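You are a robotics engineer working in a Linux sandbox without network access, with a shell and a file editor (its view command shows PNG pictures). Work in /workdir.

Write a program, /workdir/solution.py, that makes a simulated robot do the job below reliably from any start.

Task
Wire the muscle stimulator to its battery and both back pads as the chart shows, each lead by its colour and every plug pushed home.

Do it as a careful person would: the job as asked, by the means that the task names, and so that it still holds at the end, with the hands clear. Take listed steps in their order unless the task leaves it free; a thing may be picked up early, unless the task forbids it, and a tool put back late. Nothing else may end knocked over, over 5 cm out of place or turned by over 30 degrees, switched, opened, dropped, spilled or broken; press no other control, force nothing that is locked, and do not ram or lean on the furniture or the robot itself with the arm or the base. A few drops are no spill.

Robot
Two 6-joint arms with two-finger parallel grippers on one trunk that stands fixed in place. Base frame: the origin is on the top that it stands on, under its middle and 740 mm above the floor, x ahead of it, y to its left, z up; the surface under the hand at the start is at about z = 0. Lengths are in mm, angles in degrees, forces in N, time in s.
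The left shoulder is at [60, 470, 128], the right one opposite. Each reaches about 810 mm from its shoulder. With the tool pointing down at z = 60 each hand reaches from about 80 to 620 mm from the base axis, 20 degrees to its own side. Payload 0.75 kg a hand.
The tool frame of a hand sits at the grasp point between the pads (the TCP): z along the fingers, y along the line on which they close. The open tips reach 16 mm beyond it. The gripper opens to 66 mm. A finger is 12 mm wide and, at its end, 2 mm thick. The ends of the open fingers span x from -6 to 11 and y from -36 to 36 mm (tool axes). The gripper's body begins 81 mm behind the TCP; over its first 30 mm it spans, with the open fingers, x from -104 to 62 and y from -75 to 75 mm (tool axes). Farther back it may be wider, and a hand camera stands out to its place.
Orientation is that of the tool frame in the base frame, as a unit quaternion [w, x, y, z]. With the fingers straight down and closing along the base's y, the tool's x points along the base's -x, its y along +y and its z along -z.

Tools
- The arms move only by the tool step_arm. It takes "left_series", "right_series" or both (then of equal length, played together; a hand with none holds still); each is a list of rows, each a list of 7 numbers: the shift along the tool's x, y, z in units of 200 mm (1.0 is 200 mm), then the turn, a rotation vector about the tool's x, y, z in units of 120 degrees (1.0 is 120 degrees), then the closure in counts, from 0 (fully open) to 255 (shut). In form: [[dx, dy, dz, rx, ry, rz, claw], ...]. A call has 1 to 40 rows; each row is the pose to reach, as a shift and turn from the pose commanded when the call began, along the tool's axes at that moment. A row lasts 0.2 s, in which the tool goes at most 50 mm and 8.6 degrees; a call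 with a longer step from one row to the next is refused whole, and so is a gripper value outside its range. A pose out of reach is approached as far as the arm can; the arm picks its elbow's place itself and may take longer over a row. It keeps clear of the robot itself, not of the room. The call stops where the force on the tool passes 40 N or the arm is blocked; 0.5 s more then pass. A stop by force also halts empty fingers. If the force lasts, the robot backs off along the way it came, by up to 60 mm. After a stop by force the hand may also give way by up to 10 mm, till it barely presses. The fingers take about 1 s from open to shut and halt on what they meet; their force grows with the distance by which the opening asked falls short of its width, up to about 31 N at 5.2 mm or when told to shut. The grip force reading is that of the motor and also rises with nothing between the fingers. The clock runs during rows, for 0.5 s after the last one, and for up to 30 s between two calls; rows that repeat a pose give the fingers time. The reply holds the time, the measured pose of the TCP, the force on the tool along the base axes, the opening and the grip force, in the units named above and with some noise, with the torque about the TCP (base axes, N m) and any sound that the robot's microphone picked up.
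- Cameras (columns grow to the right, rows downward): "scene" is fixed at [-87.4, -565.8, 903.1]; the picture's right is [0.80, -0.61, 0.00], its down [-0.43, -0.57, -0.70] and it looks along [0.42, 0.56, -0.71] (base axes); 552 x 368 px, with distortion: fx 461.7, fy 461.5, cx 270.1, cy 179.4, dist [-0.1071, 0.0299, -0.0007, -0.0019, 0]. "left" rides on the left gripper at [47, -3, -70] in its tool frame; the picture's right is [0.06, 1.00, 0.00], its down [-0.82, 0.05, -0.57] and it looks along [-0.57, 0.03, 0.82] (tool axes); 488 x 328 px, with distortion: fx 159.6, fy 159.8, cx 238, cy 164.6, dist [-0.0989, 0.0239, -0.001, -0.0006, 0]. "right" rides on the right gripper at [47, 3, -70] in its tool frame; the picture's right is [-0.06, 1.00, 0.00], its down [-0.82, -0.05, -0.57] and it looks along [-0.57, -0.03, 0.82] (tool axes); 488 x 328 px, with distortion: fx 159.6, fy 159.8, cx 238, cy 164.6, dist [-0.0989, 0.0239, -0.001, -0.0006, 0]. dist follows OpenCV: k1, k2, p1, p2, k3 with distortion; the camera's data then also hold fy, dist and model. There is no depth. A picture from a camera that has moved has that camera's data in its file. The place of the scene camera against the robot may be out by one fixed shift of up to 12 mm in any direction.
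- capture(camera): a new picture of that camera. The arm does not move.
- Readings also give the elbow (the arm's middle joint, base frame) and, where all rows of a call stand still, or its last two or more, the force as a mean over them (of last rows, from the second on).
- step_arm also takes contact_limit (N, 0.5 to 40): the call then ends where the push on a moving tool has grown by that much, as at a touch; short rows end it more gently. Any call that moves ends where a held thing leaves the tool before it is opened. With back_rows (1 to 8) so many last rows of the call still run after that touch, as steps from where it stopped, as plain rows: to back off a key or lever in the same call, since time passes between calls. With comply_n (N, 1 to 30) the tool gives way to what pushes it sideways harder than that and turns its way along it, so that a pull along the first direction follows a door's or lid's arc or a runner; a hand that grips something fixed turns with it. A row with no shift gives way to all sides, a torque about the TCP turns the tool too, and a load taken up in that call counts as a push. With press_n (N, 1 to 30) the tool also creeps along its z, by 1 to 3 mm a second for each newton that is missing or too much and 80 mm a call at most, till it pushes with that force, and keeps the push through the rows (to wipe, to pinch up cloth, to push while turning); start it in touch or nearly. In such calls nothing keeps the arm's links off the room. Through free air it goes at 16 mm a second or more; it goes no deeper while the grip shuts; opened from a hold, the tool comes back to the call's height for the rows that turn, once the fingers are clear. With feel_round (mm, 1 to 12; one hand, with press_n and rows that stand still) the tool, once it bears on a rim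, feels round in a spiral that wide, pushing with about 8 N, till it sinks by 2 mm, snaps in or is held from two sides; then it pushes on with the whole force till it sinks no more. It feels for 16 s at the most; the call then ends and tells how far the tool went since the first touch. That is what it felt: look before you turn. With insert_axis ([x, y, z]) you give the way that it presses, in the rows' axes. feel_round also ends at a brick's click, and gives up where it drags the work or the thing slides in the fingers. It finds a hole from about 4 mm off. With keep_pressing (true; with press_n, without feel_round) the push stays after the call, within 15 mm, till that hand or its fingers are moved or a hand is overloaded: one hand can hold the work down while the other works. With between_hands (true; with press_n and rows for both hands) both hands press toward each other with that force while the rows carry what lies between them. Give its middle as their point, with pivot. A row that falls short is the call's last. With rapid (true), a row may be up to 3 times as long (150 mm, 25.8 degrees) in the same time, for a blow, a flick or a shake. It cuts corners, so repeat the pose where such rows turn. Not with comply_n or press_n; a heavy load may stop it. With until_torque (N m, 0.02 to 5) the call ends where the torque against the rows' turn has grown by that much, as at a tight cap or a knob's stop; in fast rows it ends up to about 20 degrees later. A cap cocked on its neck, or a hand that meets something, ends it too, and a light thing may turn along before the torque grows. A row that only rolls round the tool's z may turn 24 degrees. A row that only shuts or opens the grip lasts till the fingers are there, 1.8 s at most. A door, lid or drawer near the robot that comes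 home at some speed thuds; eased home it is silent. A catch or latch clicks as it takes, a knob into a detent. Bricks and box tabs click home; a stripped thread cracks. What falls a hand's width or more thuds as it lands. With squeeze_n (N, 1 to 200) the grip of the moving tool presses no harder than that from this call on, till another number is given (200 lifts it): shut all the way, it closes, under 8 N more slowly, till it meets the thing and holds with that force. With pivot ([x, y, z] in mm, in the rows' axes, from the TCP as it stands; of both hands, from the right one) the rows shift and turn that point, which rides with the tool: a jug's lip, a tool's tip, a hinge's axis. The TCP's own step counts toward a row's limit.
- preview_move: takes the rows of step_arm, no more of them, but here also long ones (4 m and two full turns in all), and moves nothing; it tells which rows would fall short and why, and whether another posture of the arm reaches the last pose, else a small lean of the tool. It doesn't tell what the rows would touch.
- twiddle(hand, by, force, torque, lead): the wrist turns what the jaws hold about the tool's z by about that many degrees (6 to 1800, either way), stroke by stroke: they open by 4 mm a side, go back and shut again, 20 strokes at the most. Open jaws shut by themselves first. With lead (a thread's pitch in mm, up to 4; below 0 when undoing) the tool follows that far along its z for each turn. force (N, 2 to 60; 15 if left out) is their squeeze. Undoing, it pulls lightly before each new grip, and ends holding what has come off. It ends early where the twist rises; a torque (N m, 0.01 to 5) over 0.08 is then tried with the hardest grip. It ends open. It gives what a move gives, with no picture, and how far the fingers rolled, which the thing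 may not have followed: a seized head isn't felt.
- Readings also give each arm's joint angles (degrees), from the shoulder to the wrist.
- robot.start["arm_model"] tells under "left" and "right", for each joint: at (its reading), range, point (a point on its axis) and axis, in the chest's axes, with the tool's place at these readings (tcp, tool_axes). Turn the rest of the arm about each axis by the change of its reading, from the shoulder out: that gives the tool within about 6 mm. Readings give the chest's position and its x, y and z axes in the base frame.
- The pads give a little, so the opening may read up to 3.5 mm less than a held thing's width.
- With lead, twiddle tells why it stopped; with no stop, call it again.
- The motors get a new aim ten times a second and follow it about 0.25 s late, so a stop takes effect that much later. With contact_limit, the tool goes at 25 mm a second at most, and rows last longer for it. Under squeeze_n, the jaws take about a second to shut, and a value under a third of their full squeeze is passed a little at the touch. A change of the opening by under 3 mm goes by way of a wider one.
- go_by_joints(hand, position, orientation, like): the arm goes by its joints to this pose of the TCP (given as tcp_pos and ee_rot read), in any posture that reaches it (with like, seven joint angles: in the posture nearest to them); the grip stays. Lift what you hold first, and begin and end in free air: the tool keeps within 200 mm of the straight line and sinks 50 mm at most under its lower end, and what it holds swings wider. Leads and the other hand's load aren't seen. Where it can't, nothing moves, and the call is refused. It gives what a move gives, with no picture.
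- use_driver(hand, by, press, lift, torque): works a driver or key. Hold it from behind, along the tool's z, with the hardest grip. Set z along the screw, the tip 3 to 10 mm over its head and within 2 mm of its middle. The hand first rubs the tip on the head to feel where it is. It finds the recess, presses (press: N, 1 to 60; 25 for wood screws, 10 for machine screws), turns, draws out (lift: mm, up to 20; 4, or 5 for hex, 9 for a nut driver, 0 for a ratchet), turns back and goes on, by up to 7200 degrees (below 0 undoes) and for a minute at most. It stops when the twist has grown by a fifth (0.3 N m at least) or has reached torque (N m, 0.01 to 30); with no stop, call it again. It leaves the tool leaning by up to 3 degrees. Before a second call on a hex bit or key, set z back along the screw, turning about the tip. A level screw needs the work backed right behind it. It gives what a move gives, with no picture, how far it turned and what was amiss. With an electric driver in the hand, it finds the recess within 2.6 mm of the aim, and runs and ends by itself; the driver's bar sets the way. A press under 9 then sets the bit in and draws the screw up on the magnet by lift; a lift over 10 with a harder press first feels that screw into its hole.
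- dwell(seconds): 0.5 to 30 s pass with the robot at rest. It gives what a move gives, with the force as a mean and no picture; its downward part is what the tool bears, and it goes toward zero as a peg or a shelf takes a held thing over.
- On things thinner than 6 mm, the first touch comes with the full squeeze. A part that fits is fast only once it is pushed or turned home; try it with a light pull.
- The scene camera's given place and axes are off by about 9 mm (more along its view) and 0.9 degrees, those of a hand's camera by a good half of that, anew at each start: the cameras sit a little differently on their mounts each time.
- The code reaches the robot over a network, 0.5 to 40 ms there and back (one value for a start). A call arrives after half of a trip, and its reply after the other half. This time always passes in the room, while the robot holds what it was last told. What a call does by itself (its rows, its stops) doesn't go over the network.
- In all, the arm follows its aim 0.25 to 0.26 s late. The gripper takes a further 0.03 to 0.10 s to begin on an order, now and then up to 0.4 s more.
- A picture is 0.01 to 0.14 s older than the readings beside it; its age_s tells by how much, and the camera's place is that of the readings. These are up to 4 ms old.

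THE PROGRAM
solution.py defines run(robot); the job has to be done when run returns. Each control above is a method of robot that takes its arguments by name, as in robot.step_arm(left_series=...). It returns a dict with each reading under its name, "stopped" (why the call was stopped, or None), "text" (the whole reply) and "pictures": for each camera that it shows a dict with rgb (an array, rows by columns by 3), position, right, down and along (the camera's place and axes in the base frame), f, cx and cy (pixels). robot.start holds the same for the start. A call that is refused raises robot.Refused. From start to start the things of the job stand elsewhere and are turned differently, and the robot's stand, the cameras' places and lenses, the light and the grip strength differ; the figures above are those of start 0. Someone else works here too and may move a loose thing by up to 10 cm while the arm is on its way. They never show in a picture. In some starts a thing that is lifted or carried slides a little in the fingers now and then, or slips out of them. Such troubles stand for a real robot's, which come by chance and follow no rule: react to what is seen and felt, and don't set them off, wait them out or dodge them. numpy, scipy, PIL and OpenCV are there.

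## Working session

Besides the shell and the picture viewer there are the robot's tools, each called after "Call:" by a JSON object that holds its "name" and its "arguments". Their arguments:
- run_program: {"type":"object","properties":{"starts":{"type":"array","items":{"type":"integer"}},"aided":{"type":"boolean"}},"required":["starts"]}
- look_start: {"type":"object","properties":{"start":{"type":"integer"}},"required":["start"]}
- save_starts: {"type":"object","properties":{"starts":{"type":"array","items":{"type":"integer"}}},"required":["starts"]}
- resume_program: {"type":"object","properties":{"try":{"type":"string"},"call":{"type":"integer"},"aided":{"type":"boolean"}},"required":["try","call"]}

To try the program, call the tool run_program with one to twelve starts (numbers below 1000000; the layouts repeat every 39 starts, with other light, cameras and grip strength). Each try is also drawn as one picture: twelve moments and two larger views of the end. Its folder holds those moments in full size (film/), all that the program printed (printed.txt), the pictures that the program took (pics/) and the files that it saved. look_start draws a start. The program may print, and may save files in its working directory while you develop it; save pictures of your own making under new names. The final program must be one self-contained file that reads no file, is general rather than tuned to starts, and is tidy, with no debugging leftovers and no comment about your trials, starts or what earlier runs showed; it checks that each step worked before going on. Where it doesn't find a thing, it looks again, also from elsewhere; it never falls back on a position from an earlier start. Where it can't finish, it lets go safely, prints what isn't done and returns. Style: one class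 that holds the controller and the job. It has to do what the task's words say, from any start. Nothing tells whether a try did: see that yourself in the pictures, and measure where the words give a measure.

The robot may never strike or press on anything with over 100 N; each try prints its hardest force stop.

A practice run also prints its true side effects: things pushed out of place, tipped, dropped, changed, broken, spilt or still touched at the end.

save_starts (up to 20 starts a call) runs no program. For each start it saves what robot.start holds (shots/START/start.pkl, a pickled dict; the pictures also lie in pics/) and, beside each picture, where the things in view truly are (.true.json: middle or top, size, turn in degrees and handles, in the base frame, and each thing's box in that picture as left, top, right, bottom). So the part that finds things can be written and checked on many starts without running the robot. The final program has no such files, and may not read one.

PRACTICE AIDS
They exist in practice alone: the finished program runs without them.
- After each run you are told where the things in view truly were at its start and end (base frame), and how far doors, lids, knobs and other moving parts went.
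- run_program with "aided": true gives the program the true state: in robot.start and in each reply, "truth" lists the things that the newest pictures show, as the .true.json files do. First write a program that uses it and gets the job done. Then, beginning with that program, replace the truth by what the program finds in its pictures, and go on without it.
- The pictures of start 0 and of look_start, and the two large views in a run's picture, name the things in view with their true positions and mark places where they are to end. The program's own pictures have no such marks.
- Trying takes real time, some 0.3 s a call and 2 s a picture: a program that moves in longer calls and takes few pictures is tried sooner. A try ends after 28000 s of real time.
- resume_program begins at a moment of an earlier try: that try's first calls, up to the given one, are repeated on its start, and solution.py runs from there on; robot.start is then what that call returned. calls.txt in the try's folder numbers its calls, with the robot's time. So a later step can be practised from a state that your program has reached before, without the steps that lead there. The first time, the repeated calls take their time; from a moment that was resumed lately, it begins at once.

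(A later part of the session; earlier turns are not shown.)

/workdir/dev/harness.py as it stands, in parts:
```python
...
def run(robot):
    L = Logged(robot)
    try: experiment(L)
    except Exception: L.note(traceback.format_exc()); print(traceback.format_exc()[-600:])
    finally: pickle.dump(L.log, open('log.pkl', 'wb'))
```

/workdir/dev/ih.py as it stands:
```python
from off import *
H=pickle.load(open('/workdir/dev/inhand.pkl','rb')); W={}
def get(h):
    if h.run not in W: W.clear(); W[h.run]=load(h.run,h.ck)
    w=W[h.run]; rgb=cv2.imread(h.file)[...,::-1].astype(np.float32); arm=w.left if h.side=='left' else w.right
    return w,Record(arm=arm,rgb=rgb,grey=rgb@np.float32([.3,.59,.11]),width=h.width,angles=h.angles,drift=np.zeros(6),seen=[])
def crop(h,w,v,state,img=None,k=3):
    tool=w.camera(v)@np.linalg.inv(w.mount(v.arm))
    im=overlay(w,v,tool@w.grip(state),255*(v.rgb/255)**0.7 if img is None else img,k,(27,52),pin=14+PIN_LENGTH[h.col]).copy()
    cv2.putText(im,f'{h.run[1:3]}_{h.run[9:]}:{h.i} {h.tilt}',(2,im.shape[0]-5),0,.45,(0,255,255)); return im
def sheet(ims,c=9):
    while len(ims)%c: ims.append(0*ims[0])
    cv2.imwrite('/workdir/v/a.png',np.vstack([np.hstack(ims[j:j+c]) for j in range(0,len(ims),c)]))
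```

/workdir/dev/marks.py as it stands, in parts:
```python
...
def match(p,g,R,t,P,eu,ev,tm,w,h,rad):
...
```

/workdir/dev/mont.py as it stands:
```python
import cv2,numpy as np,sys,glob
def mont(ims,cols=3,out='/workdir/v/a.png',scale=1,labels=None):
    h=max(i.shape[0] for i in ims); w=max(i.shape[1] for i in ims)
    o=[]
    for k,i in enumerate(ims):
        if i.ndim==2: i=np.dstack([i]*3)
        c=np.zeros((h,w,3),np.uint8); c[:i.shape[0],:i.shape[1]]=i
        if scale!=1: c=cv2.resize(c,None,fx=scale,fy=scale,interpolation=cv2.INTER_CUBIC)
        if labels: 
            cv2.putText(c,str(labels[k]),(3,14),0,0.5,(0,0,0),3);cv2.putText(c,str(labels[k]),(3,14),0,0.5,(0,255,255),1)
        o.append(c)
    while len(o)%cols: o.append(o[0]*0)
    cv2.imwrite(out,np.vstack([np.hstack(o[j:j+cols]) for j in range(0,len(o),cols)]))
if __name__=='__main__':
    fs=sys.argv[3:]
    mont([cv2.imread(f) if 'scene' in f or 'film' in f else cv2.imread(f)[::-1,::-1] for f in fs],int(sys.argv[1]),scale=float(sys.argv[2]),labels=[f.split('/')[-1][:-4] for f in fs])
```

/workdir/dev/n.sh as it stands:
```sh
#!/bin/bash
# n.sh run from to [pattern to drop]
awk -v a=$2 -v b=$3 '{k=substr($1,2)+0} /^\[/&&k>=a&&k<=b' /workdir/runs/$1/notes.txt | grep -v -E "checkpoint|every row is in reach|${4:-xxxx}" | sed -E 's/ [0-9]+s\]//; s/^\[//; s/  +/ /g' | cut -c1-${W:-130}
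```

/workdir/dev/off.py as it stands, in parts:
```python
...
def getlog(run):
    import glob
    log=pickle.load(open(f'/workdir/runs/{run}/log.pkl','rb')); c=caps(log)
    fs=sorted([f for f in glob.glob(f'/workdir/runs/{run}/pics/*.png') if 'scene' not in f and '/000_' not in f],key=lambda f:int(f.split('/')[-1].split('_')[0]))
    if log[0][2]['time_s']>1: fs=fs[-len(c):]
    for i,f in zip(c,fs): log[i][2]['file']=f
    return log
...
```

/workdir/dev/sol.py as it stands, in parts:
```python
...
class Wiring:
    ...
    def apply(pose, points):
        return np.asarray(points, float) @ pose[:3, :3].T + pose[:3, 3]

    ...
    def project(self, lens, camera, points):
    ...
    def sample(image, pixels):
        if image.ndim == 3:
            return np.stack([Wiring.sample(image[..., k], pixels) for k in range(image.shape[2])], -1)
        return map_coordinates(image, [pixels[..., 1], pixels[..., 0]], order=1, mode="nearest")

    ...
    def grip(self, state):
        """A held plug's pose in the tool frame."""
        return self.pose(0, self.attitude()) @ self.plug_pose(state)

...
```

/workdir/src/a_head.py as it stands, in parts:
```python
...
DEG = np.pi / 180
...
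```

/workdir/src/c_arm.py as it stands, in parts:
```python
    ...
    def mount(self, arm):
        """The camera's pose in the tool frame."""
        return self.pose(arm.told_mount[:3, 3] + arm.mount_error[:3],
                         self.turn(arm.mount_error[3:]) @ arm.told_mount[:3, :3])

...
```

View /workdir/v/a.png

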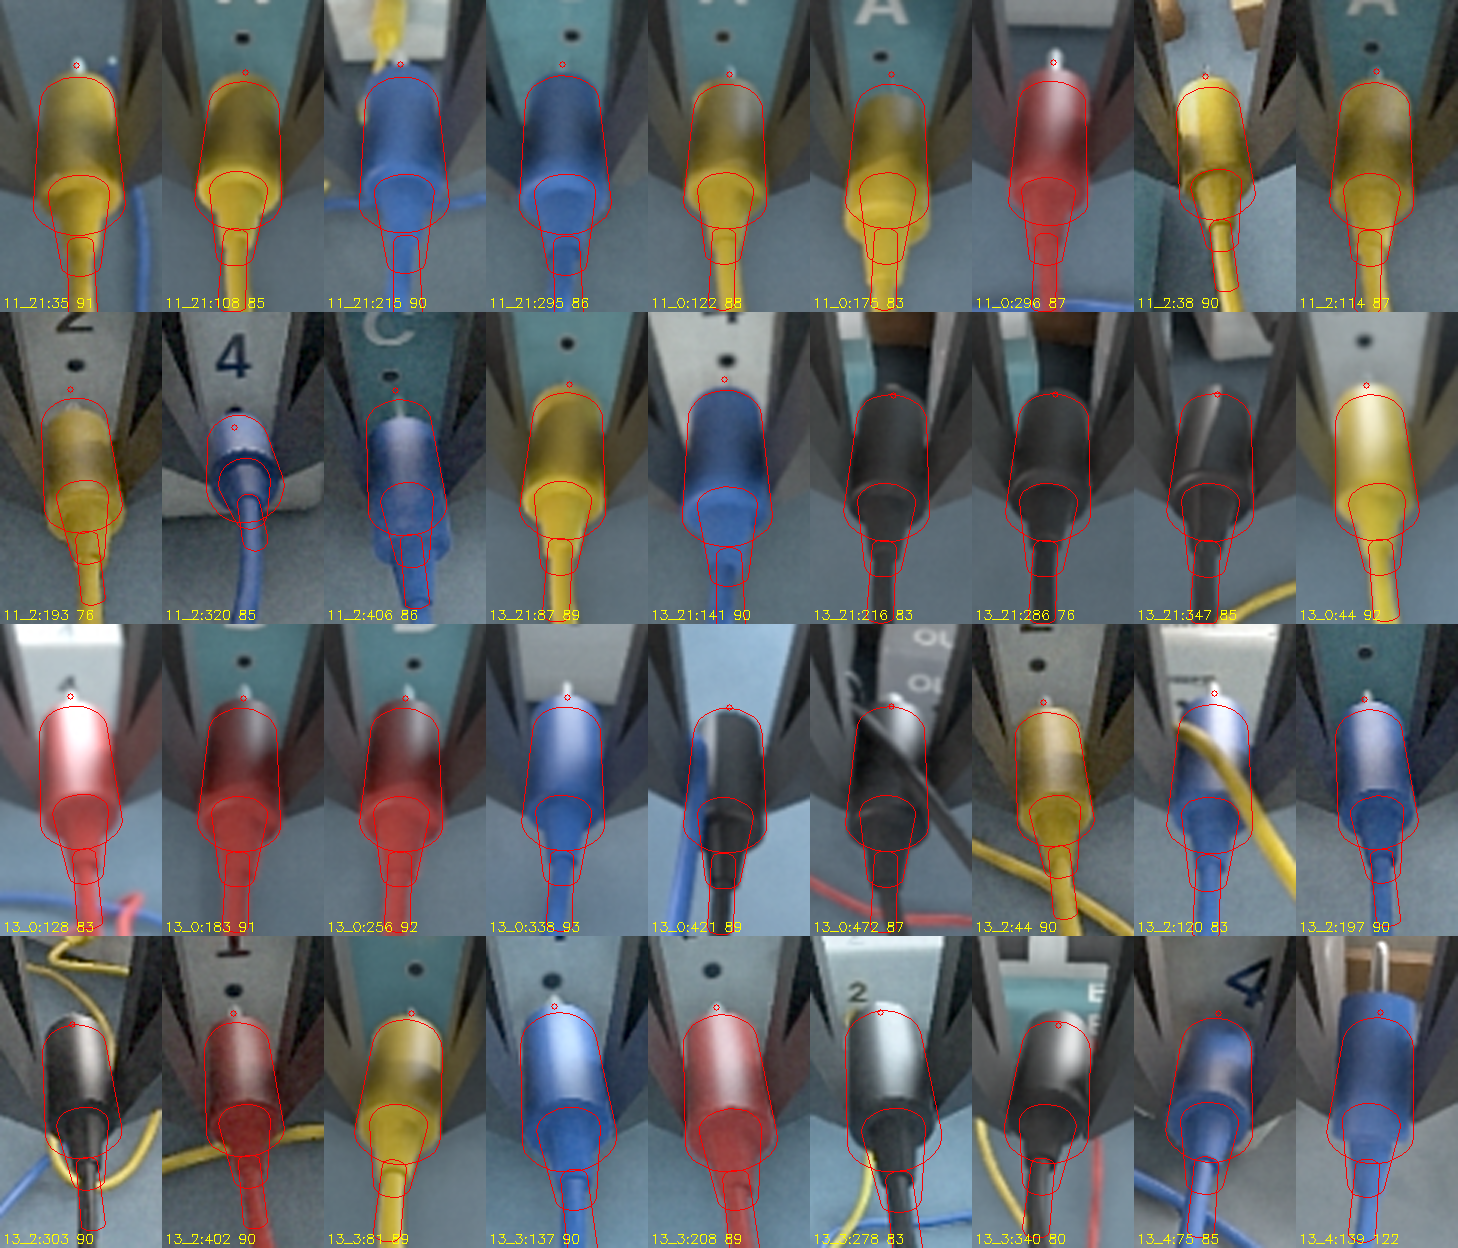

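```bash
cd /workdir/dev; cat > t42.py <<'E'
from ih import *
def ring(along,r,angs): a=np.array(angs)*DEG; return np.column_stack([0*a+along,r*np.sin(a),r*np.cos(a)])
ARCS=[ring(13.7,8,np.linspace(-60,60,13)),ring(-13.4,7.5,np.linspace(100,140,13)),ring(-13.4,7.5,np.linspace(-140,-100,13)),ring(-13.4,7.5,np.linspace(-60,60,13))]
def prof(w,v,states):
    lev=np.log(cv2.GaussianBlur(v.rgb,(0,0),0.5)+15); M=w.mount(v.arm)
    px=np.array([w.project(v.arm.lens,M,w.apply(w.grip(s),ARCS)) for s in states])
    t=np.gradient(px,axis=2); t/=np.linalg.norm(t,axis=-1,keepdims=True); n=t[...,::-1]*[1,-1]
    g=np.linalg.norm(w.sample(lev,px+n*.8)-w.sample(lev,px-n*.8),axis=-1); gt=np.linalg.norm(w.sample(lev,px+t*.8)-w.sample(lev,px-t*.8),axis=-1)
    return (np.sqrt(g)-np.sqrt(gt)).mean(2)
if __name__=='__main__':
    xs=np.arange(-10,10.1,.25); last=None; R=[]
    for h in H:
        w,v=get(h); p=prof(w,v,[h.state+[x,0,0,0,0] for x in xs]); p=gaussian_filter1d(p,1.5,axis=0)
        q=np.column_stack([p[:,0],(p[:,1]+p[:,2])/2,p[:,3]])
        key=(h.run,h.take)
        if key!=last: print('\n',h.run[1:3],h.run[9:],h.take,h.col[:3],end=': '); last=key; c=0
        c+=1
        if c<=4: print('(%s%s)'%(' '.join('%.1f'%x for x in xs[q.argmax(0)]),'*'*h.pushed),end=' ')
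        R.append(np.r_[xs[q.argmax(0)],q.max(0)])
    R=np.array(R); print(); print(np.percentile(R,[5,25,50,75,95],axis=0)); print(np.percentile(R[:,1:3]-R[:,:1],[5,25,50,75,95],axis=0))
E
python3 t42.py
```

```text
 11 21 25 yel: (1.2 2.5 2.2) (0.5 2.2 2.2) (0.8 2.2 2.2) (0.8 2.0 2.2) 
 11 21 90 yel: (2.2 2.5 2.2) (2.2 2.2 2.5) (2.2 2.2 2.5) (2.5 2.2 2.5) 
 11 21 135 yel: (1.0 1.5 1.5) (1.2 1.2 1.5) (1.0 1.5 1.5) (1.2 1.2 1.5) 
 11 21 184 blu: (3.5 4.8 4.0) (3.2 5.0 1.2) 
 11 21 203 blu: (2.8 4.8 4.0) (3.2 4.0 4.2) (3.2 4.0 4.2) (3.2 4.0 4.2) 
 11 21 279 blu: (0.8 1.8 2.2) (0.8 1.8 2.0) (0.8 1.2 2.0) (0.8 1.5 2.0) 
 11 0 28 yel: (1.5 2.5 0.5) (1.2 2.0 1.8) (1.5 1.8 1.8) (1.5 1.8 1.5) 
 11 0 106 yel: (1.8 2.0 2.2) (2.0 2.2 2.5) (2.0 2.0 2.5) (2.0 2.0 2.2) 
 11 0 263 red: (3.2 3.5 1.8) (3.5 3.5 2.8) 
 11 0 281 red: (3.2 2.0 1.2) (4.0 2.2 2.8) (3.8 2.2 2.8) (3.5 2.2 2.8) 
 11 0 343 red: (3.0 3.8 3.5) (2.5 4.0 3.5) (3.0 3.5 3.5) (2.8 3.2 3.2) 
 11 2 26 yel: (3.0 3.2 1.8) (2.8 3.5 3.2) (3.0 3.0 3.2) (3.0 2.8 2.8) 
 11 2 93 yel: (0.2 1.2 1.8) (1.0 1.2 1.0) (1.2 1.2 1.0) (1.2 1.2 1.2) 
 11 2 138 yel: (2.2 2.2 1.8) (2.2 3.0 2.0) (2.2 2.5 1.8) (2.2 2.0 1.8) 
 11 2 299 blu: (0.5 2.2 1.2) (-10.0 2.2 1.0) (-10.0 2.8 1.0) (0.5 2.0 1.0) 
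 11 2 351 blu: (0.5 1.0 -0.2) (1.0 1.2 1.5) (1.2 1.2 1.2) (1.2 1.2 1.2) 
 13 21 25 yel: (1.5 2.2 2.0) (0.8 2.0 2.0) (0.8 2.0 2.0) (0.8 2.0 2.0) 
 13 21 71 yel: (2.2 2.2 2.0) (1.5 2.2 2.2) (2.2 2.2 2.2) (2.2 2.0 2.2) 
 13 21 105 blu: (2.0 3.2 2.5) (1.5 2.5 2.8) 
 13 21 123 blu: (1.5 1.5 0.0) (0.8 1.5 2.0) (0.8 1.5 1.8) (0.8 1.2 2.0) 
 13 21 167 blu: (0.5 1.2 1.8) (0.2 1.2 1.5) (0.5 1.2 1.5) (0.5 1.2 1.5) 
 13 21 200 bla: (2.0 2.2 2.0) (1.5 2.2 2.0) (1.8 2.2 2.0) 
 13 21 222 bla: (1.2 2.8 2.8) (1.2 2.5 2.2) (1.5 2.5 2.5) (1.5 2.8 2.5) 
 13 21 271 bla: (1.5 3.0 4.2) (2.8 3.0 4.5) (1.2 3.0 4.5) 
 13 21 292 bla: (2.8 3.0 4.2) (2.2 3.2 4.8) (2.5 3.2 4.2) 
 13 21 315 bla: (2.2 2.2 3.2) (1.8 2.2 3.5) (2.0 2.2 3.5) 
 13 21 337 bla: (2.8 2.8 3.8) (2.0 2.8 3.8) (2.2 2.8 3.8) 
 13 21 359 bla: (2.5 2.8 4.0) (2.0 2.8 4.0) 
 13 0 28 yel: (3.2 3.5 1.2) (3.0 2.8 2.2) (3.5 2.5 2.0) (3.2 2.5 2.2) 
 13 0 83 yel: (1.2 2.0 2.2) (1.8 2.0 2.2) (1.8 2.0 2.2) (1.8 2.0 2.2) 
 13 0 115 red: (1.8 1.5 0.0) (1.8 1.5 1.0) 
 13 0 134 red: (2.8 4.0 3.8) (2.5 4.0 4.0) (3.0 3.8 4.0) (2.8 3.8 4.0) 
 13 0 169 red: (2.5 1.0 3.5) (2.8 1.0 1.2) (2.8 1.0 1.2) (3.0 1.0 1.2) 
 13 0 284 red: (0.2 1.5 1.2) (0.2 1.2 1.2) (0.0 1.0 1.2) (0.2 1.0 1.2) 
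 13 0 325 blu: (2.0 3.5 3.5) (3.0 3.2 2.2) (3.5 3.2 1.2) (3.5 3.2 1.5) 
 13 0 364 blu: (0.8 2.0 0.5) (1.5 2.0 1.5) (1.8 2.0 1.5) (1.8 2.0 1.5) 
 13 0 411 bla: (-0.8 -0.5 -2.0) (0.0 -0.8 -0.5) 
 13 0 434 bla: (1.2 1.8 2.5) (1.8 1.5 1.8) (2.5 1.5 1.8) 
 13 0 456 bla: (1.8 -0.2 -0.2) (3.8 -0.2 1.5) (1.8 -0.2 6.8) 
 13 0 478 bla: (2.8 1.0 3.2) (2.8 0.8 3.2) 
 13 0 496 bla: (-6.5 -9.0 10.0) (-6.5 -8.2 0.8) 
 13 2 26 yel: (1.8 1.8 0.5) (1.5 2.0 2.0) (1.8 1.5 2.0) (1.8 1.5 1.8) 
 13 2 71 yel: (0.5 1.5 2.0) (1.0 1.5 1.8) (1.2 1.5 1.2) (1.2 1.5 1.2) 
 13 2 109 blu: (2.2 2.8 3.2) (3.2 2.5 2.2) 
 13 2 126 blu: (5.5 6.5 5.5) (6.2 6.8 5.8) (6.2 7.8 5.8) (6.5 6.5 6.0) 
 13 2 181 blu: (2.0 2.5 1.5) (2.2 2.5 2.8) (2.5 2.5 2.8) (2.5 2.5 2.8) 
 13 2 222 bla: (-4.2 -9.2 1.8) 
 13 2 241 bla: (0.5 1.0 -0.5) (-0.2 1.5 2.5) 
 13 2 266 bla: (3.0 3.8 2.2) (3.5 3.5 3.8) 
 13 2 291 bla: (2.8 3.2 2.5) (3.2 3.2 3.0) 
 13 2 356 red: (-0.8 -2.5 -0.2) (-0.8 -3.8 0.0) 
 13 2 378 red: (2.2 2.0 1.8) (2.2 2.0 2.2) (2.0 2.2 2.0) (2.0 2.2 2.0) 
 13 3 25 yel: (0.2 1.5 0.5) (0.0 1.5 1.0) (0.2 1.0 1.2) (0.2 1.0 1.2) 
 13 3 67 yel: (0.8 1.8 1.8) (1.2 1.8 1.5) (1.2 1.8 1.5) (1.2 1.5 1.5) 
 13 3 101 blu: (1.8 3.0 3.0) (2.0 2.8 2.5) 
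 13 3 119 blu: (2.2 2.5 2.5) (2.2 2.8 2.5) (2.5 2.8 2.5) (2.2 2.8 2.5) 
 13 3 158 blu: (0.2 1.2 -0.5) (0.5 1.2 1.0) (0.5 1.2 1.0) (0.5 1.5 0.8) 
 13 3 193 red: (0.5 1.5 0.5) (0.5 1.2 1.5) (0.8 1.5 1.2) (0.8 1.2 1.5) 
 13 3 230 red: (0.8 1.2 1.8) (1.8 1.5 1.2) (2.0 1.5 1.2) (2.0 1.5 1.5) 
 13 3 265 bla: (2.2 3.5 2.0) (2.5 3.2 3.0) (2.5 3.2 3.0) 
 13 3 286 bla: (3.0 3.5 3.0) (2.5 3.5 2.8) 
 13 3 311 bla: (1.5 1.5 1.8) (1.5 1.5 1.5) 
 13 3 329 bla: (3.8 4.0 4.2) (3.2 4.0 4.0) 
 13 3 362 bla: (3.5 5.5 7.5) (3.2 5.0 7.2) 
 13 4 31 blu: (1.8 2.0 2.5) (2.2 2.2 2.0) (2.5 2.2 2.0) (2.5 2.2 2.0) 
 13 4 91 blu: (3.5 1.0 -2.2) (6.0 0.0 4.2) (5.5 1.0 2.0) 
 13 4 117 blu: (2.8 3.2 3.0) (7.2 2.5 3.5) (7.5 3.0 2.5) 
 13 4 145 blu: (2.0 2.5 3.2) (3.2 1.5 0.5) (3.5 1.5 0.5) 
 13 4 183 blu: (-8.0 7.5 9.5) (-1.5 8.0 -9.0) (-1.0 8.0 9.5) 
 13 4 218 blu: (-5.8 8.0 -7.2) 
[[-4.5  -3.75 -2.35  0.16  0.25  0.09]
 [ 0.75  1.25  1.25  0.27  0.37  0.16]
 [ 1.75  2.    2.    0.34  0.44  0.21]
 [ 2.75  2.75  2.75  0.44  0.52  0.26]
 [ 3.6   4.75  4.35  0.57  0.71  0.34]]
[[-2.   -2.1 ]
 [-0.25 -0.5 ]
 [ 0.25  0.25]
 [ 0.75  1.  ]
 [ 1.85  3.55]]
```

```bash
cd /workdir/dev; cat > t43.py <<'E'
import re,glob,sys,numpy as np
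for run in sys.argv[1:]:
    for l in open(f'/workdir/runs/{run}/notes.txt'):
        m=re.match(r'\[(\d+) ',l)
        if not m: continue
        if '] take' in l: first=m[1]; st=None
        if '  grip' in l:
            g=[np.array(x.split(']')[0].split(),float) for x in l.split('[')[2:4]]
            if st is None: st=g[0]
        if '] push' in l: head=l.split('] ',1)[1].strip(); tr=[]
        if '    f ' in l: tr.append((float(l.split(' f ')[1].split()[0]),np.array(l.split('[')[2].split(']')[0].split(),float)))
        if 'PUSHED' in l:
            sl=float(head.split()[5]); print(run[1:3],run[9:],first,' '.join(head.split()[1:4]),'sl %.1f'%sl,'dx %.1f z %.1f'%(g[1][0]-st[0],st[2]),l.split()[4:6],'f',tr[-2][0],(tr[-2][1]-[sl,0,0]).round(1),(tr[-1][1]-[sl,0,0]).round(1))
E
python3 t43.py 013_start21 013_start0 013_start2 013_start3 013_start4
```

```text
13 21 25 2 right 0 sl 0.7 dx 1.0 z -12.8 ['True', 'True'] f 3.5 [10.3 -0.4  2.4] [10.9  0.   2.8]
13 21 71 A left 0 sl 22.9 dx 1.7 z -12.5 ['True', 'True'] f 3.0 [-10.3  -0.5  -1.2] [-10.1  -0.5  -1.2]
13 21 123 4 right 0 sl 0.8 dx 0.3 z -12.6 ['True', 'True'] f 4.5 [14.1 -0.4 -0.7] [14.   0.1 -0.6]
13 21 167 C right 0 sl 0.4 dx 0.3 z -11.6 ['True', 'True'] f 2.9 [13.2  0.3 -0.5] [13.1  0.5 -0.3]
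13 21 222 POWER right 24 sl 0.0 dx 2.5 z -13.0 ['True', 'True'] f 3.8 [ 9.5  0.8 -1.3] [ 9.6  1.2 -1.1]
13 0 28 2 right 16 sl 2.6 dx 1.8 z -11.6 ['True', 'True'] f 8.1 [14.  -1.8  3.1] [13.3  0.2  2.7]
13 0 83 A left 0 sl 0.4 dx 0.8 z -13.4 ['True', 'True'] f 5.6 [13.4  0.5 -0.5] [13.4  0.4 -0.5]
13 0 134 1 left 0 sl 1.3 dx 2.3 z -12.1 ['True', 'True'] f 3.7 [12.1 -0.8  0.3] [12.1 -0.6  0.1]
13 0 169 B left 0 sl 5.0 dx -1.0 z -12.8 ['False', 'False'] f 2.4 [-2.5 -0.6 -1.3] [-2.5 -0.6 -1.5]
13 0 169 B left 0 sl 5.0 dx -0.9 z -12.8 ['False', 'False'] f 2.1 [-2.5  0.4 -2.4] [-2.8  0.5 -2.6]
13 0 169 B left 0 sl 5.0 dx -0.8 z -12.8 ['False', 'False'] f 2.3 [-2.5 -0.  -1.8] [-2.6  0.2 -1.7]
13 0 169 B left 0 sl 5.0 dx -0.7 z -12.8 ['False', 'False'] f 3.9 [ 0.2 -0.6 -3.8] [-0.4 -0.4 -4. ]
13 0 169 B left 0 sl 4.8 dx -0.8 z -12.8 ['False', 'False'] f 3.7 [ 0.4  1.5 -2.6] [ 0.1  1.6 -3.1]
13 0 169 B left 0 sl 4.6 dx -0.9 z -12.8 ['False', 'False'] f 4.3 [ 3.5 -2.  -3.2] [ 2.8 -1.7 -3.7]
13 0 169 B left 0 sl 4.2 dx -0.9 z -12.8 ['True', 'False'] f 9.0 [ 3.  -1.7 -3.1] [ 2.5 -1.7 -3.3]
13 0 284 B left 0 sl 0.0 dx -0.6 z -12.8 ['True', 'True'] f 3.3 [12.   0.7  0.1] [12.   0.7  0.2]
13 0 325 4 left 0 sl 3.3 dx 1.5 z -12.4 ['True', 'True'] f 4.7 [ 8.5 -0.6  0.9] [ 8.8 -0.2  0.8]
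13 0 364 C right 0 sl 16.9 dx 0.8 z -11.5 ['True', 'True'] f 8.2 [2.  2.3 3.7] [1.3 3.9 2.6]
13 2 26 2 right 0 sl 0.8 dx 0.5 z -14.5 ['True', 'True'] f 3.4 [13.2  0.6  0.5] [13.2  0.3  0.3]
13 2 71 A left 0 sl 16.2 dx 0.8 z -12.1 ['True', 'True'] f 3.4 [-2.7 -0.8  0.4] [-2.5 -0.6  0.4]
13 2 126 4 right 0 sl 1.0 dx 5.6 z -10.8 ['True', 'True'] f 7.5 [12.7 -0.4 -0.5] [13.1 -0.8 -0.5]
13 2 181 C right 0 sl 16.4 dx 1.6 z -10.7 ['True', 'True'] f 5.2 [11.4 -2.7  0.7] [12.4 -4.2  0.6]
13 2 378 1 right 0 sl 0.3 dx 1.1 z -12.2 ['True', 'True'] f 3.5 [12.8  0.5  1. ] [13.  -0.1  1.5]
13 3 25 2 right 0 sl 0.7 dx 0.4 z -12.3 ['True', 'True'] f 4.4 [10.7 -0.1 -0. ] [10.9 -0.6  0. ]
13 3 67 A left 0 sl 4.0 dx 0.8 z -12.2 ['True', 'True'] f 9.0 [ 7.4  0.3 -0.6] [ 7.4  0.2 -0.5]
13 3 119 4 right 0 sl 0.0 dx 1.3 z -11.5 ['True', 'True'] f 2.9 [13.  -0.1 -0.6] [12.9 -0.3 -0.5]
13 3 158 C right 0 sl 13.2 dx -0.1 z -12.0 ['True', 'True'] f 4.1 [1.  0.4 0. ] [1.3 0.3 0.1]
13 3 193 1 right 16 sl 1.5 dx 0.5 z -13.6 ['True', 'True'] f 2.6 [12.   0.2 -0.3] [12.2 -0.  -0.3]
13 3 230 B left 0 sl 2.8 dx 0.7 z -12.4 ['True', 'True'] f 3.5 [10.1 -0.2 -0.9] [10.2 -0.3 -0.8]
13 4 31 4 left -24 sl 20.6 dx -6.6 z -13.7 ['False', 'False'] f 2.4 [-18.9   0.   -1. ] [-18.2  -0.4  -0.8]
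```

```bash
cd /workdir/dev; ./n.sh 013_start0 169 222 "settle|saw" | cut -c1-110; python3 - <<'E'
from off import *
log=getlog('013_start0')
for i in (183,189,203,216,230,300,321):
    print(i,[(t['name'],np.int32(t['centre']).tolist(),t.get('yaw')) for t in log[i][2].get('truth',[]) if ('pad' in t['name'] and t['centre'][1]>0) or (t['name'] in('red plug','yellow plug') and t['centre'][1]>200)])
E
```

```text
169 refresh stimulator True [ 0.89 1.24 -0.43] 6
169 GAP 1 1.24 [-1.24 0.13] 0.9
169 == NEXT red ['B'] ['red(286,266 h64 s0.90)']
169 take red(286,266 h64 s0.90) left 0 15 0
176 closed 14.2 30.7 [282.98 265.21 22.47] [1.2, -1.1, 3.6]
178 grip [ -0.61 0. -12.83 0. -15. ] -> [ 0.27 -0.04 -12.83 -0. -15. ] 0.72 14.2
181 grip [ 0.27 -0.04 -12.83 -0. -15. ] -> [ -2.22 -0.06 -12.83 0. -15. ] 0.63 14.2
181 follow True [-0.24 -0.05 -0.34]
183 grip [ -2.22 -0.06 -12.83 0. -15. ] -> [ -1.67 -0.01 -12.83 0. -15. ] 0.67 14.2
183 follow True [-0.04 0.02 0.06]
185 grip [ -1.67 -0.01 -12.83 0. -15. ] -> [ -1.59 -0.02 -12.83 0.01 -15. ] 0.68 14.2
185 follow True [ 0.14 -0.09 0.04]
186 push B left 0 slack 4.96 [0. 0. 0.] 2.5
187 f 0.0 [-1.5 0.3 -0.8] [ 0.3 -0.1] [-5 3 0] ([350, 389, 44], 91)
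188 f 0.0 [ 1.1 -0.4 -0.6] [ 0. -0.1] [-7 1 -1] ([352, 388, 44], 91)
189 f 0.0 [ 1.2 0.1 -1.8] [ 0.3 -0.5] [-7 2 -1] ([353, 388, 43], 91)
190 f 1.2 [ 1.5 0.2 -1.6] [-0.2 -0.4] [-6 2 -1] ([353, 388, 43], 91)
191 f 2.4 [ 2.5 -0.6 -1.3] [-0.2 -0.2] [-9 0 0] ([354, 388, 43], 91)
192 f 0.0 [ 2.5 -0.6 -1.5] [-0.3 -0.1] [1 0 0] ([354, 388, 43], 91)
192 PUSHED B False False top 2.4
195 grip [ -1.59 -0.02 -12.83 0.01 -15. ] -> [ -1.51 0.01 -12.83 0.01 -15. ] 0.69 14.2
195 follow True [-0.35 -1.02 -0.28]
197 push B left 0 slack 4.99 [ 0. 0. -0.74] 2.5
198 f 0.0 [-1.3 0.3 -1.7] [0.1 0.1] [-6 1 0] ([350, 388, 43], 92)
199 f 0.0 [ 0.8 -0.1 -1.5] [-0.4 0.1] [-5 1 0] ([352, 387, 43], 92)
200 f 0.2 [ 2.1 0.5 -1.5] [ 0.2 -0.3] [-7 1 0] ([354, 387, 43], 91)
201 f 0.9 [ 2.4 0.8 -2.1] [ 0.2 -0.3] [-9 1 2] ([354, 388, 43], 91)
202 f 2.1 [ 2.5 0.4 -2.4] [-0.1 -0.4] [-13 2 4] ([354, 387, 43], 91)
203 f 0.0 [ 2.2 0.5 -2.6] [-0.1 -0.5] [ 0 0 -2] ([354, 387, 42], 91)
203 PUSHED B False False top 2.07
206 grip [ -1.51 0.01 -12.83 0.01 -15. ] -> [ -1.41 0.05 -12.83 0.01 -15. ] 0.7 14.2
206 follow True [-0.05 -0.1 -0. ]
208 push B left 0 slack 5.0 [0. 0. 0.48] 2.5
209 f 0.0 [-2.2 1.1 -0.5] [ 0.4 -0. ] [-5 3 0] ([349, 388, 44], 92)
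210 f 0.7 [ 0.5 0.4 -0.4] [ 0.3 -0. ] [-6 0 -1] ([352, 387, 44], 92)
211 f 0.6 [ 2.2 -0.1 -0.6] [-0.4 -0.1] [-7 0 -1] ([354, 387, 44], 91)
212 f 1.1 [ 2.4 0.1 -1.7] [-0.2 -0.4] [-10 1 0] ([354, 387, 43], 91)
213 f 2.3 [ 2.5 -0. -1.8] [-0.1 -0.5] [-8 1 -5] ([354, 387, 43], 91)
214 f 0.0 [ 2.4 0.2 -1.7] [-0.1 -0.5] [ 1 -1 -2] ([354, 387, 43], 91)
214 PUSHED B False False top 2.28
217 grip [ -1.41 0.05 -12.83 0.01 -15. ] -> [ -1.35 0.05 -12.83 0.01 -14.99] 0.7 14.2
217 follow True [-0.08 -0.22 -0.03]
218 push B left 0 slack 5.0 [ 0. 0. -2.73] 4.5
219 f 0.0 [-2.7 0.3 -2.5] [0.1 0.1] [-7 1 -1] ([349, 387, 42], 92)
220 f 0.4 [-0.5 -0.2 -2.4] [0.1 0. ] [-6 1 0] ([351, 387, 42], 92)
221 f 0.6 [ 2.3 0.6 -2.6] [-0. -0.1] [-7 0 -1] ([354, 387, 42], 91)
222 f 0.4 [ 3.1 0.4 -4. ] [ 0.1 -0.5] [-8 2 -1] ([354, 387, 41], 91)
183 [('red plug', [333, 390, 44], 85.0), ('yellow plug', [370, 446, 40], -94.0), ('left back pad', [430, 412, 48], -94.0)]
189 [('red plug', [353, 388, 43], 85.0), ('yellow plug', [370, 446, 40], -94.0), ('left back pad', [430, 412, 48], -94.0)]
203 [('red plug', [354, 387, 42], 84.0), ('yellow plug', [370, 445, 40], -93.0), ('left back pad', [431, 411, 48], -94.0)]
216 [('red plug', [337, 388, 45], 84.0), ('yellow plug', [370, 445, 40], -93.0), ('left back pad', [431, 411, 48], -94.0)]
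230 [('red plug', [347, 387, 43], 84.0), ('yellow plug', [371, 444, 40], -93.0), ('left back pad', [432, 411, 48], -93.0)]
300 [('red plug', [289, 374, 122], 83.0), ('yellow plug', [373, 440, 40], -90.0), ('left back pad', [436, 409, 48], -90.0)]
321 [('red plug', [374, 379, 40], 90.0), ('yellow plug', [373, 440, 40], -90.0), ('left back pad', [436, 409, 48], -90.0)]
```

```bash
cd /workdir/dev; cat > t44.py <<'E'
from ih import *
from scipy.optimize import minimize
def ring(along,r,angs): a=np.array(angs)*DEG; return np.column_stack([0*a+along,r*np.sin(a),r*np.cos(a)])
L=np.linspace
ARCS=np.array([ring(13.7,8,L(-70,70,13)),ring(-13.1,7.7,L(95,140,13)),ring(-13.1,7.7,L(-140,-95,13)),ring(-13.2,7.5,L(-60,60,13)),ring(L(-12,13,13),8,L(86,86,13)),ring(L(-12,13,13),8,L(-86,-86,13))])
WT=np.array([1,.5,.5,.8,.5,.5])
def mk(w,v):
    lev=np.log(cv2.GaussianBlur(v.rgb,(0,0),0.6)+15); M=w.mount(v.arm)
    def f(states):
        px=w.project(v.arm.lens,M,np.array([w.apply(w.grip(s),ARCS) for s in states]))
        t=np.gradient(px,axis=2); t/=np.linalg.norm(t,axis=-1,keepdims=True); n=t[...,::-1]*[1,-1]
        g=np.linalg.norm(w.sample(lev,px+n*.8)-w.sample(lev,px-n*.8),axis=-1); gt=np.linalg.norm(w.sample(lev,px+t*.8)-w.sample(lev,px-t*.8),axis=-1)
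        return (np.sqrt(g+.01)-np.sqrt(gt+.01)).mean(2)@WT
    return f
last=None
for h in H:
    if not h.run.startswith('013') or h.pushed: continue
    key=(h.run,h.take)
    if key!=last: print('\n',h.run[9:],h.take,h.col[:3],end=': '); last=key; c=0
    c+=1
    if c>4: continue
    w,v=get(h); f=mk(w,v)
    B=np.array([[1,0,0,0,0],[0,1,0,0,0],[-.5,0,.87,0,0],[0,0,0,0,DEG]])
    G=np.array([(x,0,0,p) for x in np.arange(-6,10,.5) for p in range(-12,13,3)]); d=G[np.argmax(f(h.state+G@B)-.02*abs(G[:,0]-2)-.012*abs(G[:,3]))]
    for sc in (1,1,1,.5,.5,.25):
        G=d+sc*np.array(list(itertools.product((-.4,0,.4),(-.3,0,.3),(-1.5,0,1.5),(-1.5,0,1.5)))); s=f(h.state+G@B); d=G[np.argmax(s)]
    print('(%.1f %.1f r%.1f p%.0f %.2f)'%(*d,s.max()),end=' ')
E
python3 t44.py
```

```text
 21 25 yel: (1.6 -0.1 r-4.5 p2 1.27) (1.4 0.0 r-1.1 p-2 1.33) (1.4 0.0 r-1.5 p-2 1.33) (1.3 0.0 r-1.9 p-2 1.29) 
 21 71 yel: (2.1 0.3 r-2.2 p2 1.21) (2.0 0.1 r-1.1 p0 1.46) (2.1 0.1 r0.4 p0 1.41) (2.1 -0.1 r1.1 p0 1.51) 
 21 105 blu: (2.7 0.2 r-4.5 p3 1.11) (2.2 -0.1 r-4.9 p-0 1.23) 
 21 123 blu: (1.3 0.2 r-1.9 p3 1.06) (1.0 0.6 r-1.1 p-1 1.04) (1.0 0.4 r-1.1 p-1 1.27) (1.0 0.2 r-1.1 p-2 1.30) 
 21 167 blu: (0.9 -0.1 r-0.8 p-3 1.15) (0.8 0.4 r-1.9 p-1 0.93) (0.7 0.1 r-1.1 p-2 1.04) (0.7 0.1 r-1.5 p-2 1.01) 
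 21 200 bla: (2.1 0.2 r-3.0 p1 1.51) (1.7 -0.3 r-3.0 p-0 1.26) (1.8 -0.2 r-3.0 p-0 1.42) 
 21 222 bla: (1.8 0.7 r-3.8 p-2 1.22) (1.6 0.7 r-4.9 p-0 1.24) (1.9 0.4 r-4.9 p1 1.59) (1.9 0.6 r-3.4 p0 1.51) 
 21 271 bla: (2.5 -0.2 r-1.5 p-5 1.01) (3.0 0.0 r1.1 p-5 0.97) (2.4 -0.3 r-1.1 p-7 1.32) 
 21 292 bla: (3.0 -0.1 r0.4 p-4 1.11) (2.9 -0.1 r1.1 p-6 1.39) (3.0 -0.1 r0.4 p-4 1.52) 
 21 315 bla: (2.3 0.0 r1.9 p-3 1.21) (2.1 -0.1 r1.1 p-4 1.41) (2.2 -0.1 r1.1 p-4 1.30) 
 21 337 bla: (2.8 0.1 r0.0 p-3 1.05) (2.5 -0.1 r0.0 p-4 1.41) (2.7 -0.1 r0.4 p-3 1.39) 
 21 359 bla: (2.6 -0.1 r1.9 p-4 1.29) (2.3 -0.1 r-1.9 p1 1.26) 
 0 28 yel: (3.3 0.5 r-5.6 p6 1.23) (2.9 0.0 r-1.9 p4 1.17) (2.8 0.2 r-0.8 p5 1.11) (2.7 0.3 r-0.8 p4 1.05) 
 0 83 yel: (1.6 0.0 r-2.2 p-1 1.12) (1.9 0.1 r0.4 p-0 1.49) (1.8 0.1 r1.5 p-1 1.33) (1.8 0.1 r1.5 p-1 1.36) 
 0 115 red: (1.3 0.1 r-4.1 p7 1.36) (1.2 -0.2 r-3.0 p3 1.12) 
 0 134 red: (3.6 -0.2 r-4.5 p1 1.19) (3.5 -0.2 r-3.4 p-0 1.14) (3.5 -0.2 r-3.0 p-0 1.02) (3.4 -0.1 r-3.0 p-1 0.88) 
 0 169 red: (1.4 0.1 r1.9 p5 1.04) (1.9 -0.3 r3.8 p1 1.24) (1.8 -0.2 r3.4 p2 1.25) (1.8 -0.1 r4.1 p2 1.16) 
 0 284 red: (0.6 0.2 r-4.5 p0 1.23) (0.6 -0.1 r-3.0 p-1 1.29) (0.6 0.1 r-1.9 p-1 1.30) (0.6 0.0 r-1.9 p-1 1.26) 
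 0 325 blu: (2.9 -0.1 r-4.5 p-1 0.97) (3.0 0.0 r-3.4 p4 1.00) (3.2 -0.1 r-4.5 p9 0.99) (3.2 -0.1 r-4.9 p9 0.89) 
 0 364 blu: (1.4 0.3 r-3.4 p-2 1.19) (1.7 -0.2 r-3.4 p2 1.29) (1.7 0.3 r-1.5 p2 1.03) (1.7 0.2 r-1.9 p2 0.98) 
 0 411 bla: (-0.9 0.2 r-1.1 p1 1.25) (-0.5 -0.1 r0.0 p2 1.05) 
 0 434 bla: (1.4 0.0 r-0.4 p-3 1.44) (1.7 -0.4 r0.0 p0 1.23) (1.3 -0.3 r-1.9 p0 1.27) 
 0 456 bla: (0.6 -0.4 r3.0 p8 1.24) (0.7 -0.4 r2.6 p5 0.57) (0.4 -0.4 r2.6 p2 1.06) 
 0 478 bla: (1.7 0.0 r0.8 p5 0.93) (1.6 -0.1 r4.1 p0 0.79) 
 0 496 bla: (-6.2 -0.2 r-5.6 p1 0.71) (-4.2 -0.1 r0.8 p-2 0.39) 
 2 26 yel: (1.5 -0.4 r-3.8 p5 1.45) (1.6 -0.4 r-0.4 p-0 1.40) (1.7 -0.2 r0.4 p-0 1.29) (1.5 -0.1 r0.4 p-0 1.36) 
 2 71 yel: (1.0 -0.1 r-4.1 p-2 1.16) (1.2 -0.1 r-0.4 p-1 1.34) (1.3 -0.1 r-1.1 p1 1.25) (1.3 -0.1 r-0.8 p1 1.25) 
 2 109 blu: (2.5 -0.1 r-1.1 p-1 0.89) (2.5 -0.1 r-1.5 p3 0.82) 
 2 126 blu: (6.6 -0.8 r-5.6 p4 1.00) (6.5 -0.7 r-3.8 p4 1.53) (7.1 -0.7 r-4.9 p4 0.95) (7.1 -1.0 r-6.0 p5 0.99) 
 2 181 blu: (1.9 -0.1 r-3.4 p4 1.58) (2.4 -0.2 r-0.8 p0 1.73) (2.5 0.0 r0.4 p0 1.45) (2.5 -0.1 r0.4 p0 1.38) 
 2 222 bla: (1.3 0.0 r0.4 p-2 -0.17) 
 2 241 bla: (0.6 -0.3 r-3.0 p-0 1.49) (0.8 -0.2 r-1.9 p-6 1.47) 
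 2 266 bla: (3.0 -0.3 r-6.0 p4 1.80) (3.6 0.2 r0.8 p0 1.16) 
 2 291 bla: (3.0 -0.5 r-4.9 p3 1.58) (3.3 -0.5 r-3.4 p3 1.59) 
 2 356 red: (0.2 -1.0 r-6.4 p-6 0.72) (-0.1 -0.5 r-4.1 p-4 1.07) 
 2 378 red: (2.2 -0.6 r-3.8 p4 1.68) (2.0 -0.5 r-2.6 p1 1.35) (2.2 -0.4 r-1.9 p2 1.23) (2.0 -0.5 r-1.9 p2 1.07) 
 3 25 yel: (0.7 -0.1 r-6.0 p4 1.40) (1.0 -0.3 r-5.2 p0 1.39) (0.7 0.0 r-1.5 p-2 1.34) (0.6 0.0 r-1.9 p-2 1.37) 
 3 67 yel: (1.4 0.2 r-2.6 p-1 1.42) (1.3 0.1 r-1.1 p0 1.54) (1.5 0.1 r-1.1 p1 1.51) (1.3 0.1 r-0.4 p-0 1.60) 
 3 101 blu: (3.0 0.3 r-4.5 p0 1.31) (2.5 0.1 r-3.4 p1 1.28) 
 3 119 blu: (2.4 -0.1 r-2.2 p0 1.39) (2.6 -0.1 r-2.2 p1 1.39) (2.7 -0.2 r-2.6 p3 1.26) (2.5 -0.3 r-3.0 p1 1.20) 
 3 158 blu: (0.7 0.0 r-2.6 p-2 1.56) (0.8 -0.1 r-3.4 p2 1.75) (0.9 -0.1 r-3.0 p1 1.56) (1.0 -0.1 r-3.8 p2 1.41) 
 3 193 red: (0.9 -0.1 r-4.1 p3 1.65) (1.0 0.0 r-1.9 p-1 1.45) (1.2 0.3 r-0.4 p-1 1.18) (1.2 -0.2 r-3.0 p0 1.09) 
 3 230 red: (1.1 -0.2 r-0.4 p-2 1.52) (1.7 0.1 r-0.4 p2 1.42) (1.9 0.0 r-1.5 p3 1.33) (1.9 0.1 r-0.4 p2 1.32) 
 3 265 bla: (2.7 -0.1 r-6.4 p3 1.92) (2.9 -0.2 r-4.1 p1 1.49) (2.9 -0.2 r-3.8 p0 1.78) 
 3 286 bla: (3.6 0.1 r-6.0 p4 1.70) (3.4 0.2 r-4.5 p2 1.40) 
 3 311 bla: (0.9 0.1 r-4.5 p-3 1.24) (1.5 0.1 r-2.2 p1 1.65) 
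 3 329 bla: (3.9 0.0 r0.4 p-1 1.39) (4.0 0.2 r-1.9 p-0 1.33) 
 3 362 bla: (4.6 0.4 r2.2 p-9 1.51) (4.4 0.3 r2.2 p-9 1.48) 
 4 31 blu: (1.9 -0.1 r0.4 p-1 1.13) (2.3 0.2 r-1.9 p2 1.50) (2.3 0.0 r-1.1 p2 1.54) (2.3 0.0 r-0.8 p2 1.40) 
 4 91 blu: (1.7 0.4 r1.1 p9 1.54) (1.2 0.1 r-3.4 p-0 0.57) (1.4 0.3 r-1.9 p6 0.56) 
 4 117 blu: (3.1 0.1 r-2.6 p1 1.44) (2.9 0.4 r1.9 p-2 0.65) (2.2 0.4 r-2.6 p0 0.61) 
 4 145 blu: (2.3 0.1 r0.8 p-2 1.42) (2.0 0.1 r0.0 p6 1.16) (1.9 -0.1 r1.1 p6 1.51) 
 4 183 blu: (8.7 -0.4 r6.0 p-9 0.69) (5.3 0.0 r1.9 p-12 0.61) (-1.5 -0.2 r0.4 p4 0.73) 
 4 218 blu: (7.7 -0.7 r0.8 p3 0.07) 
```

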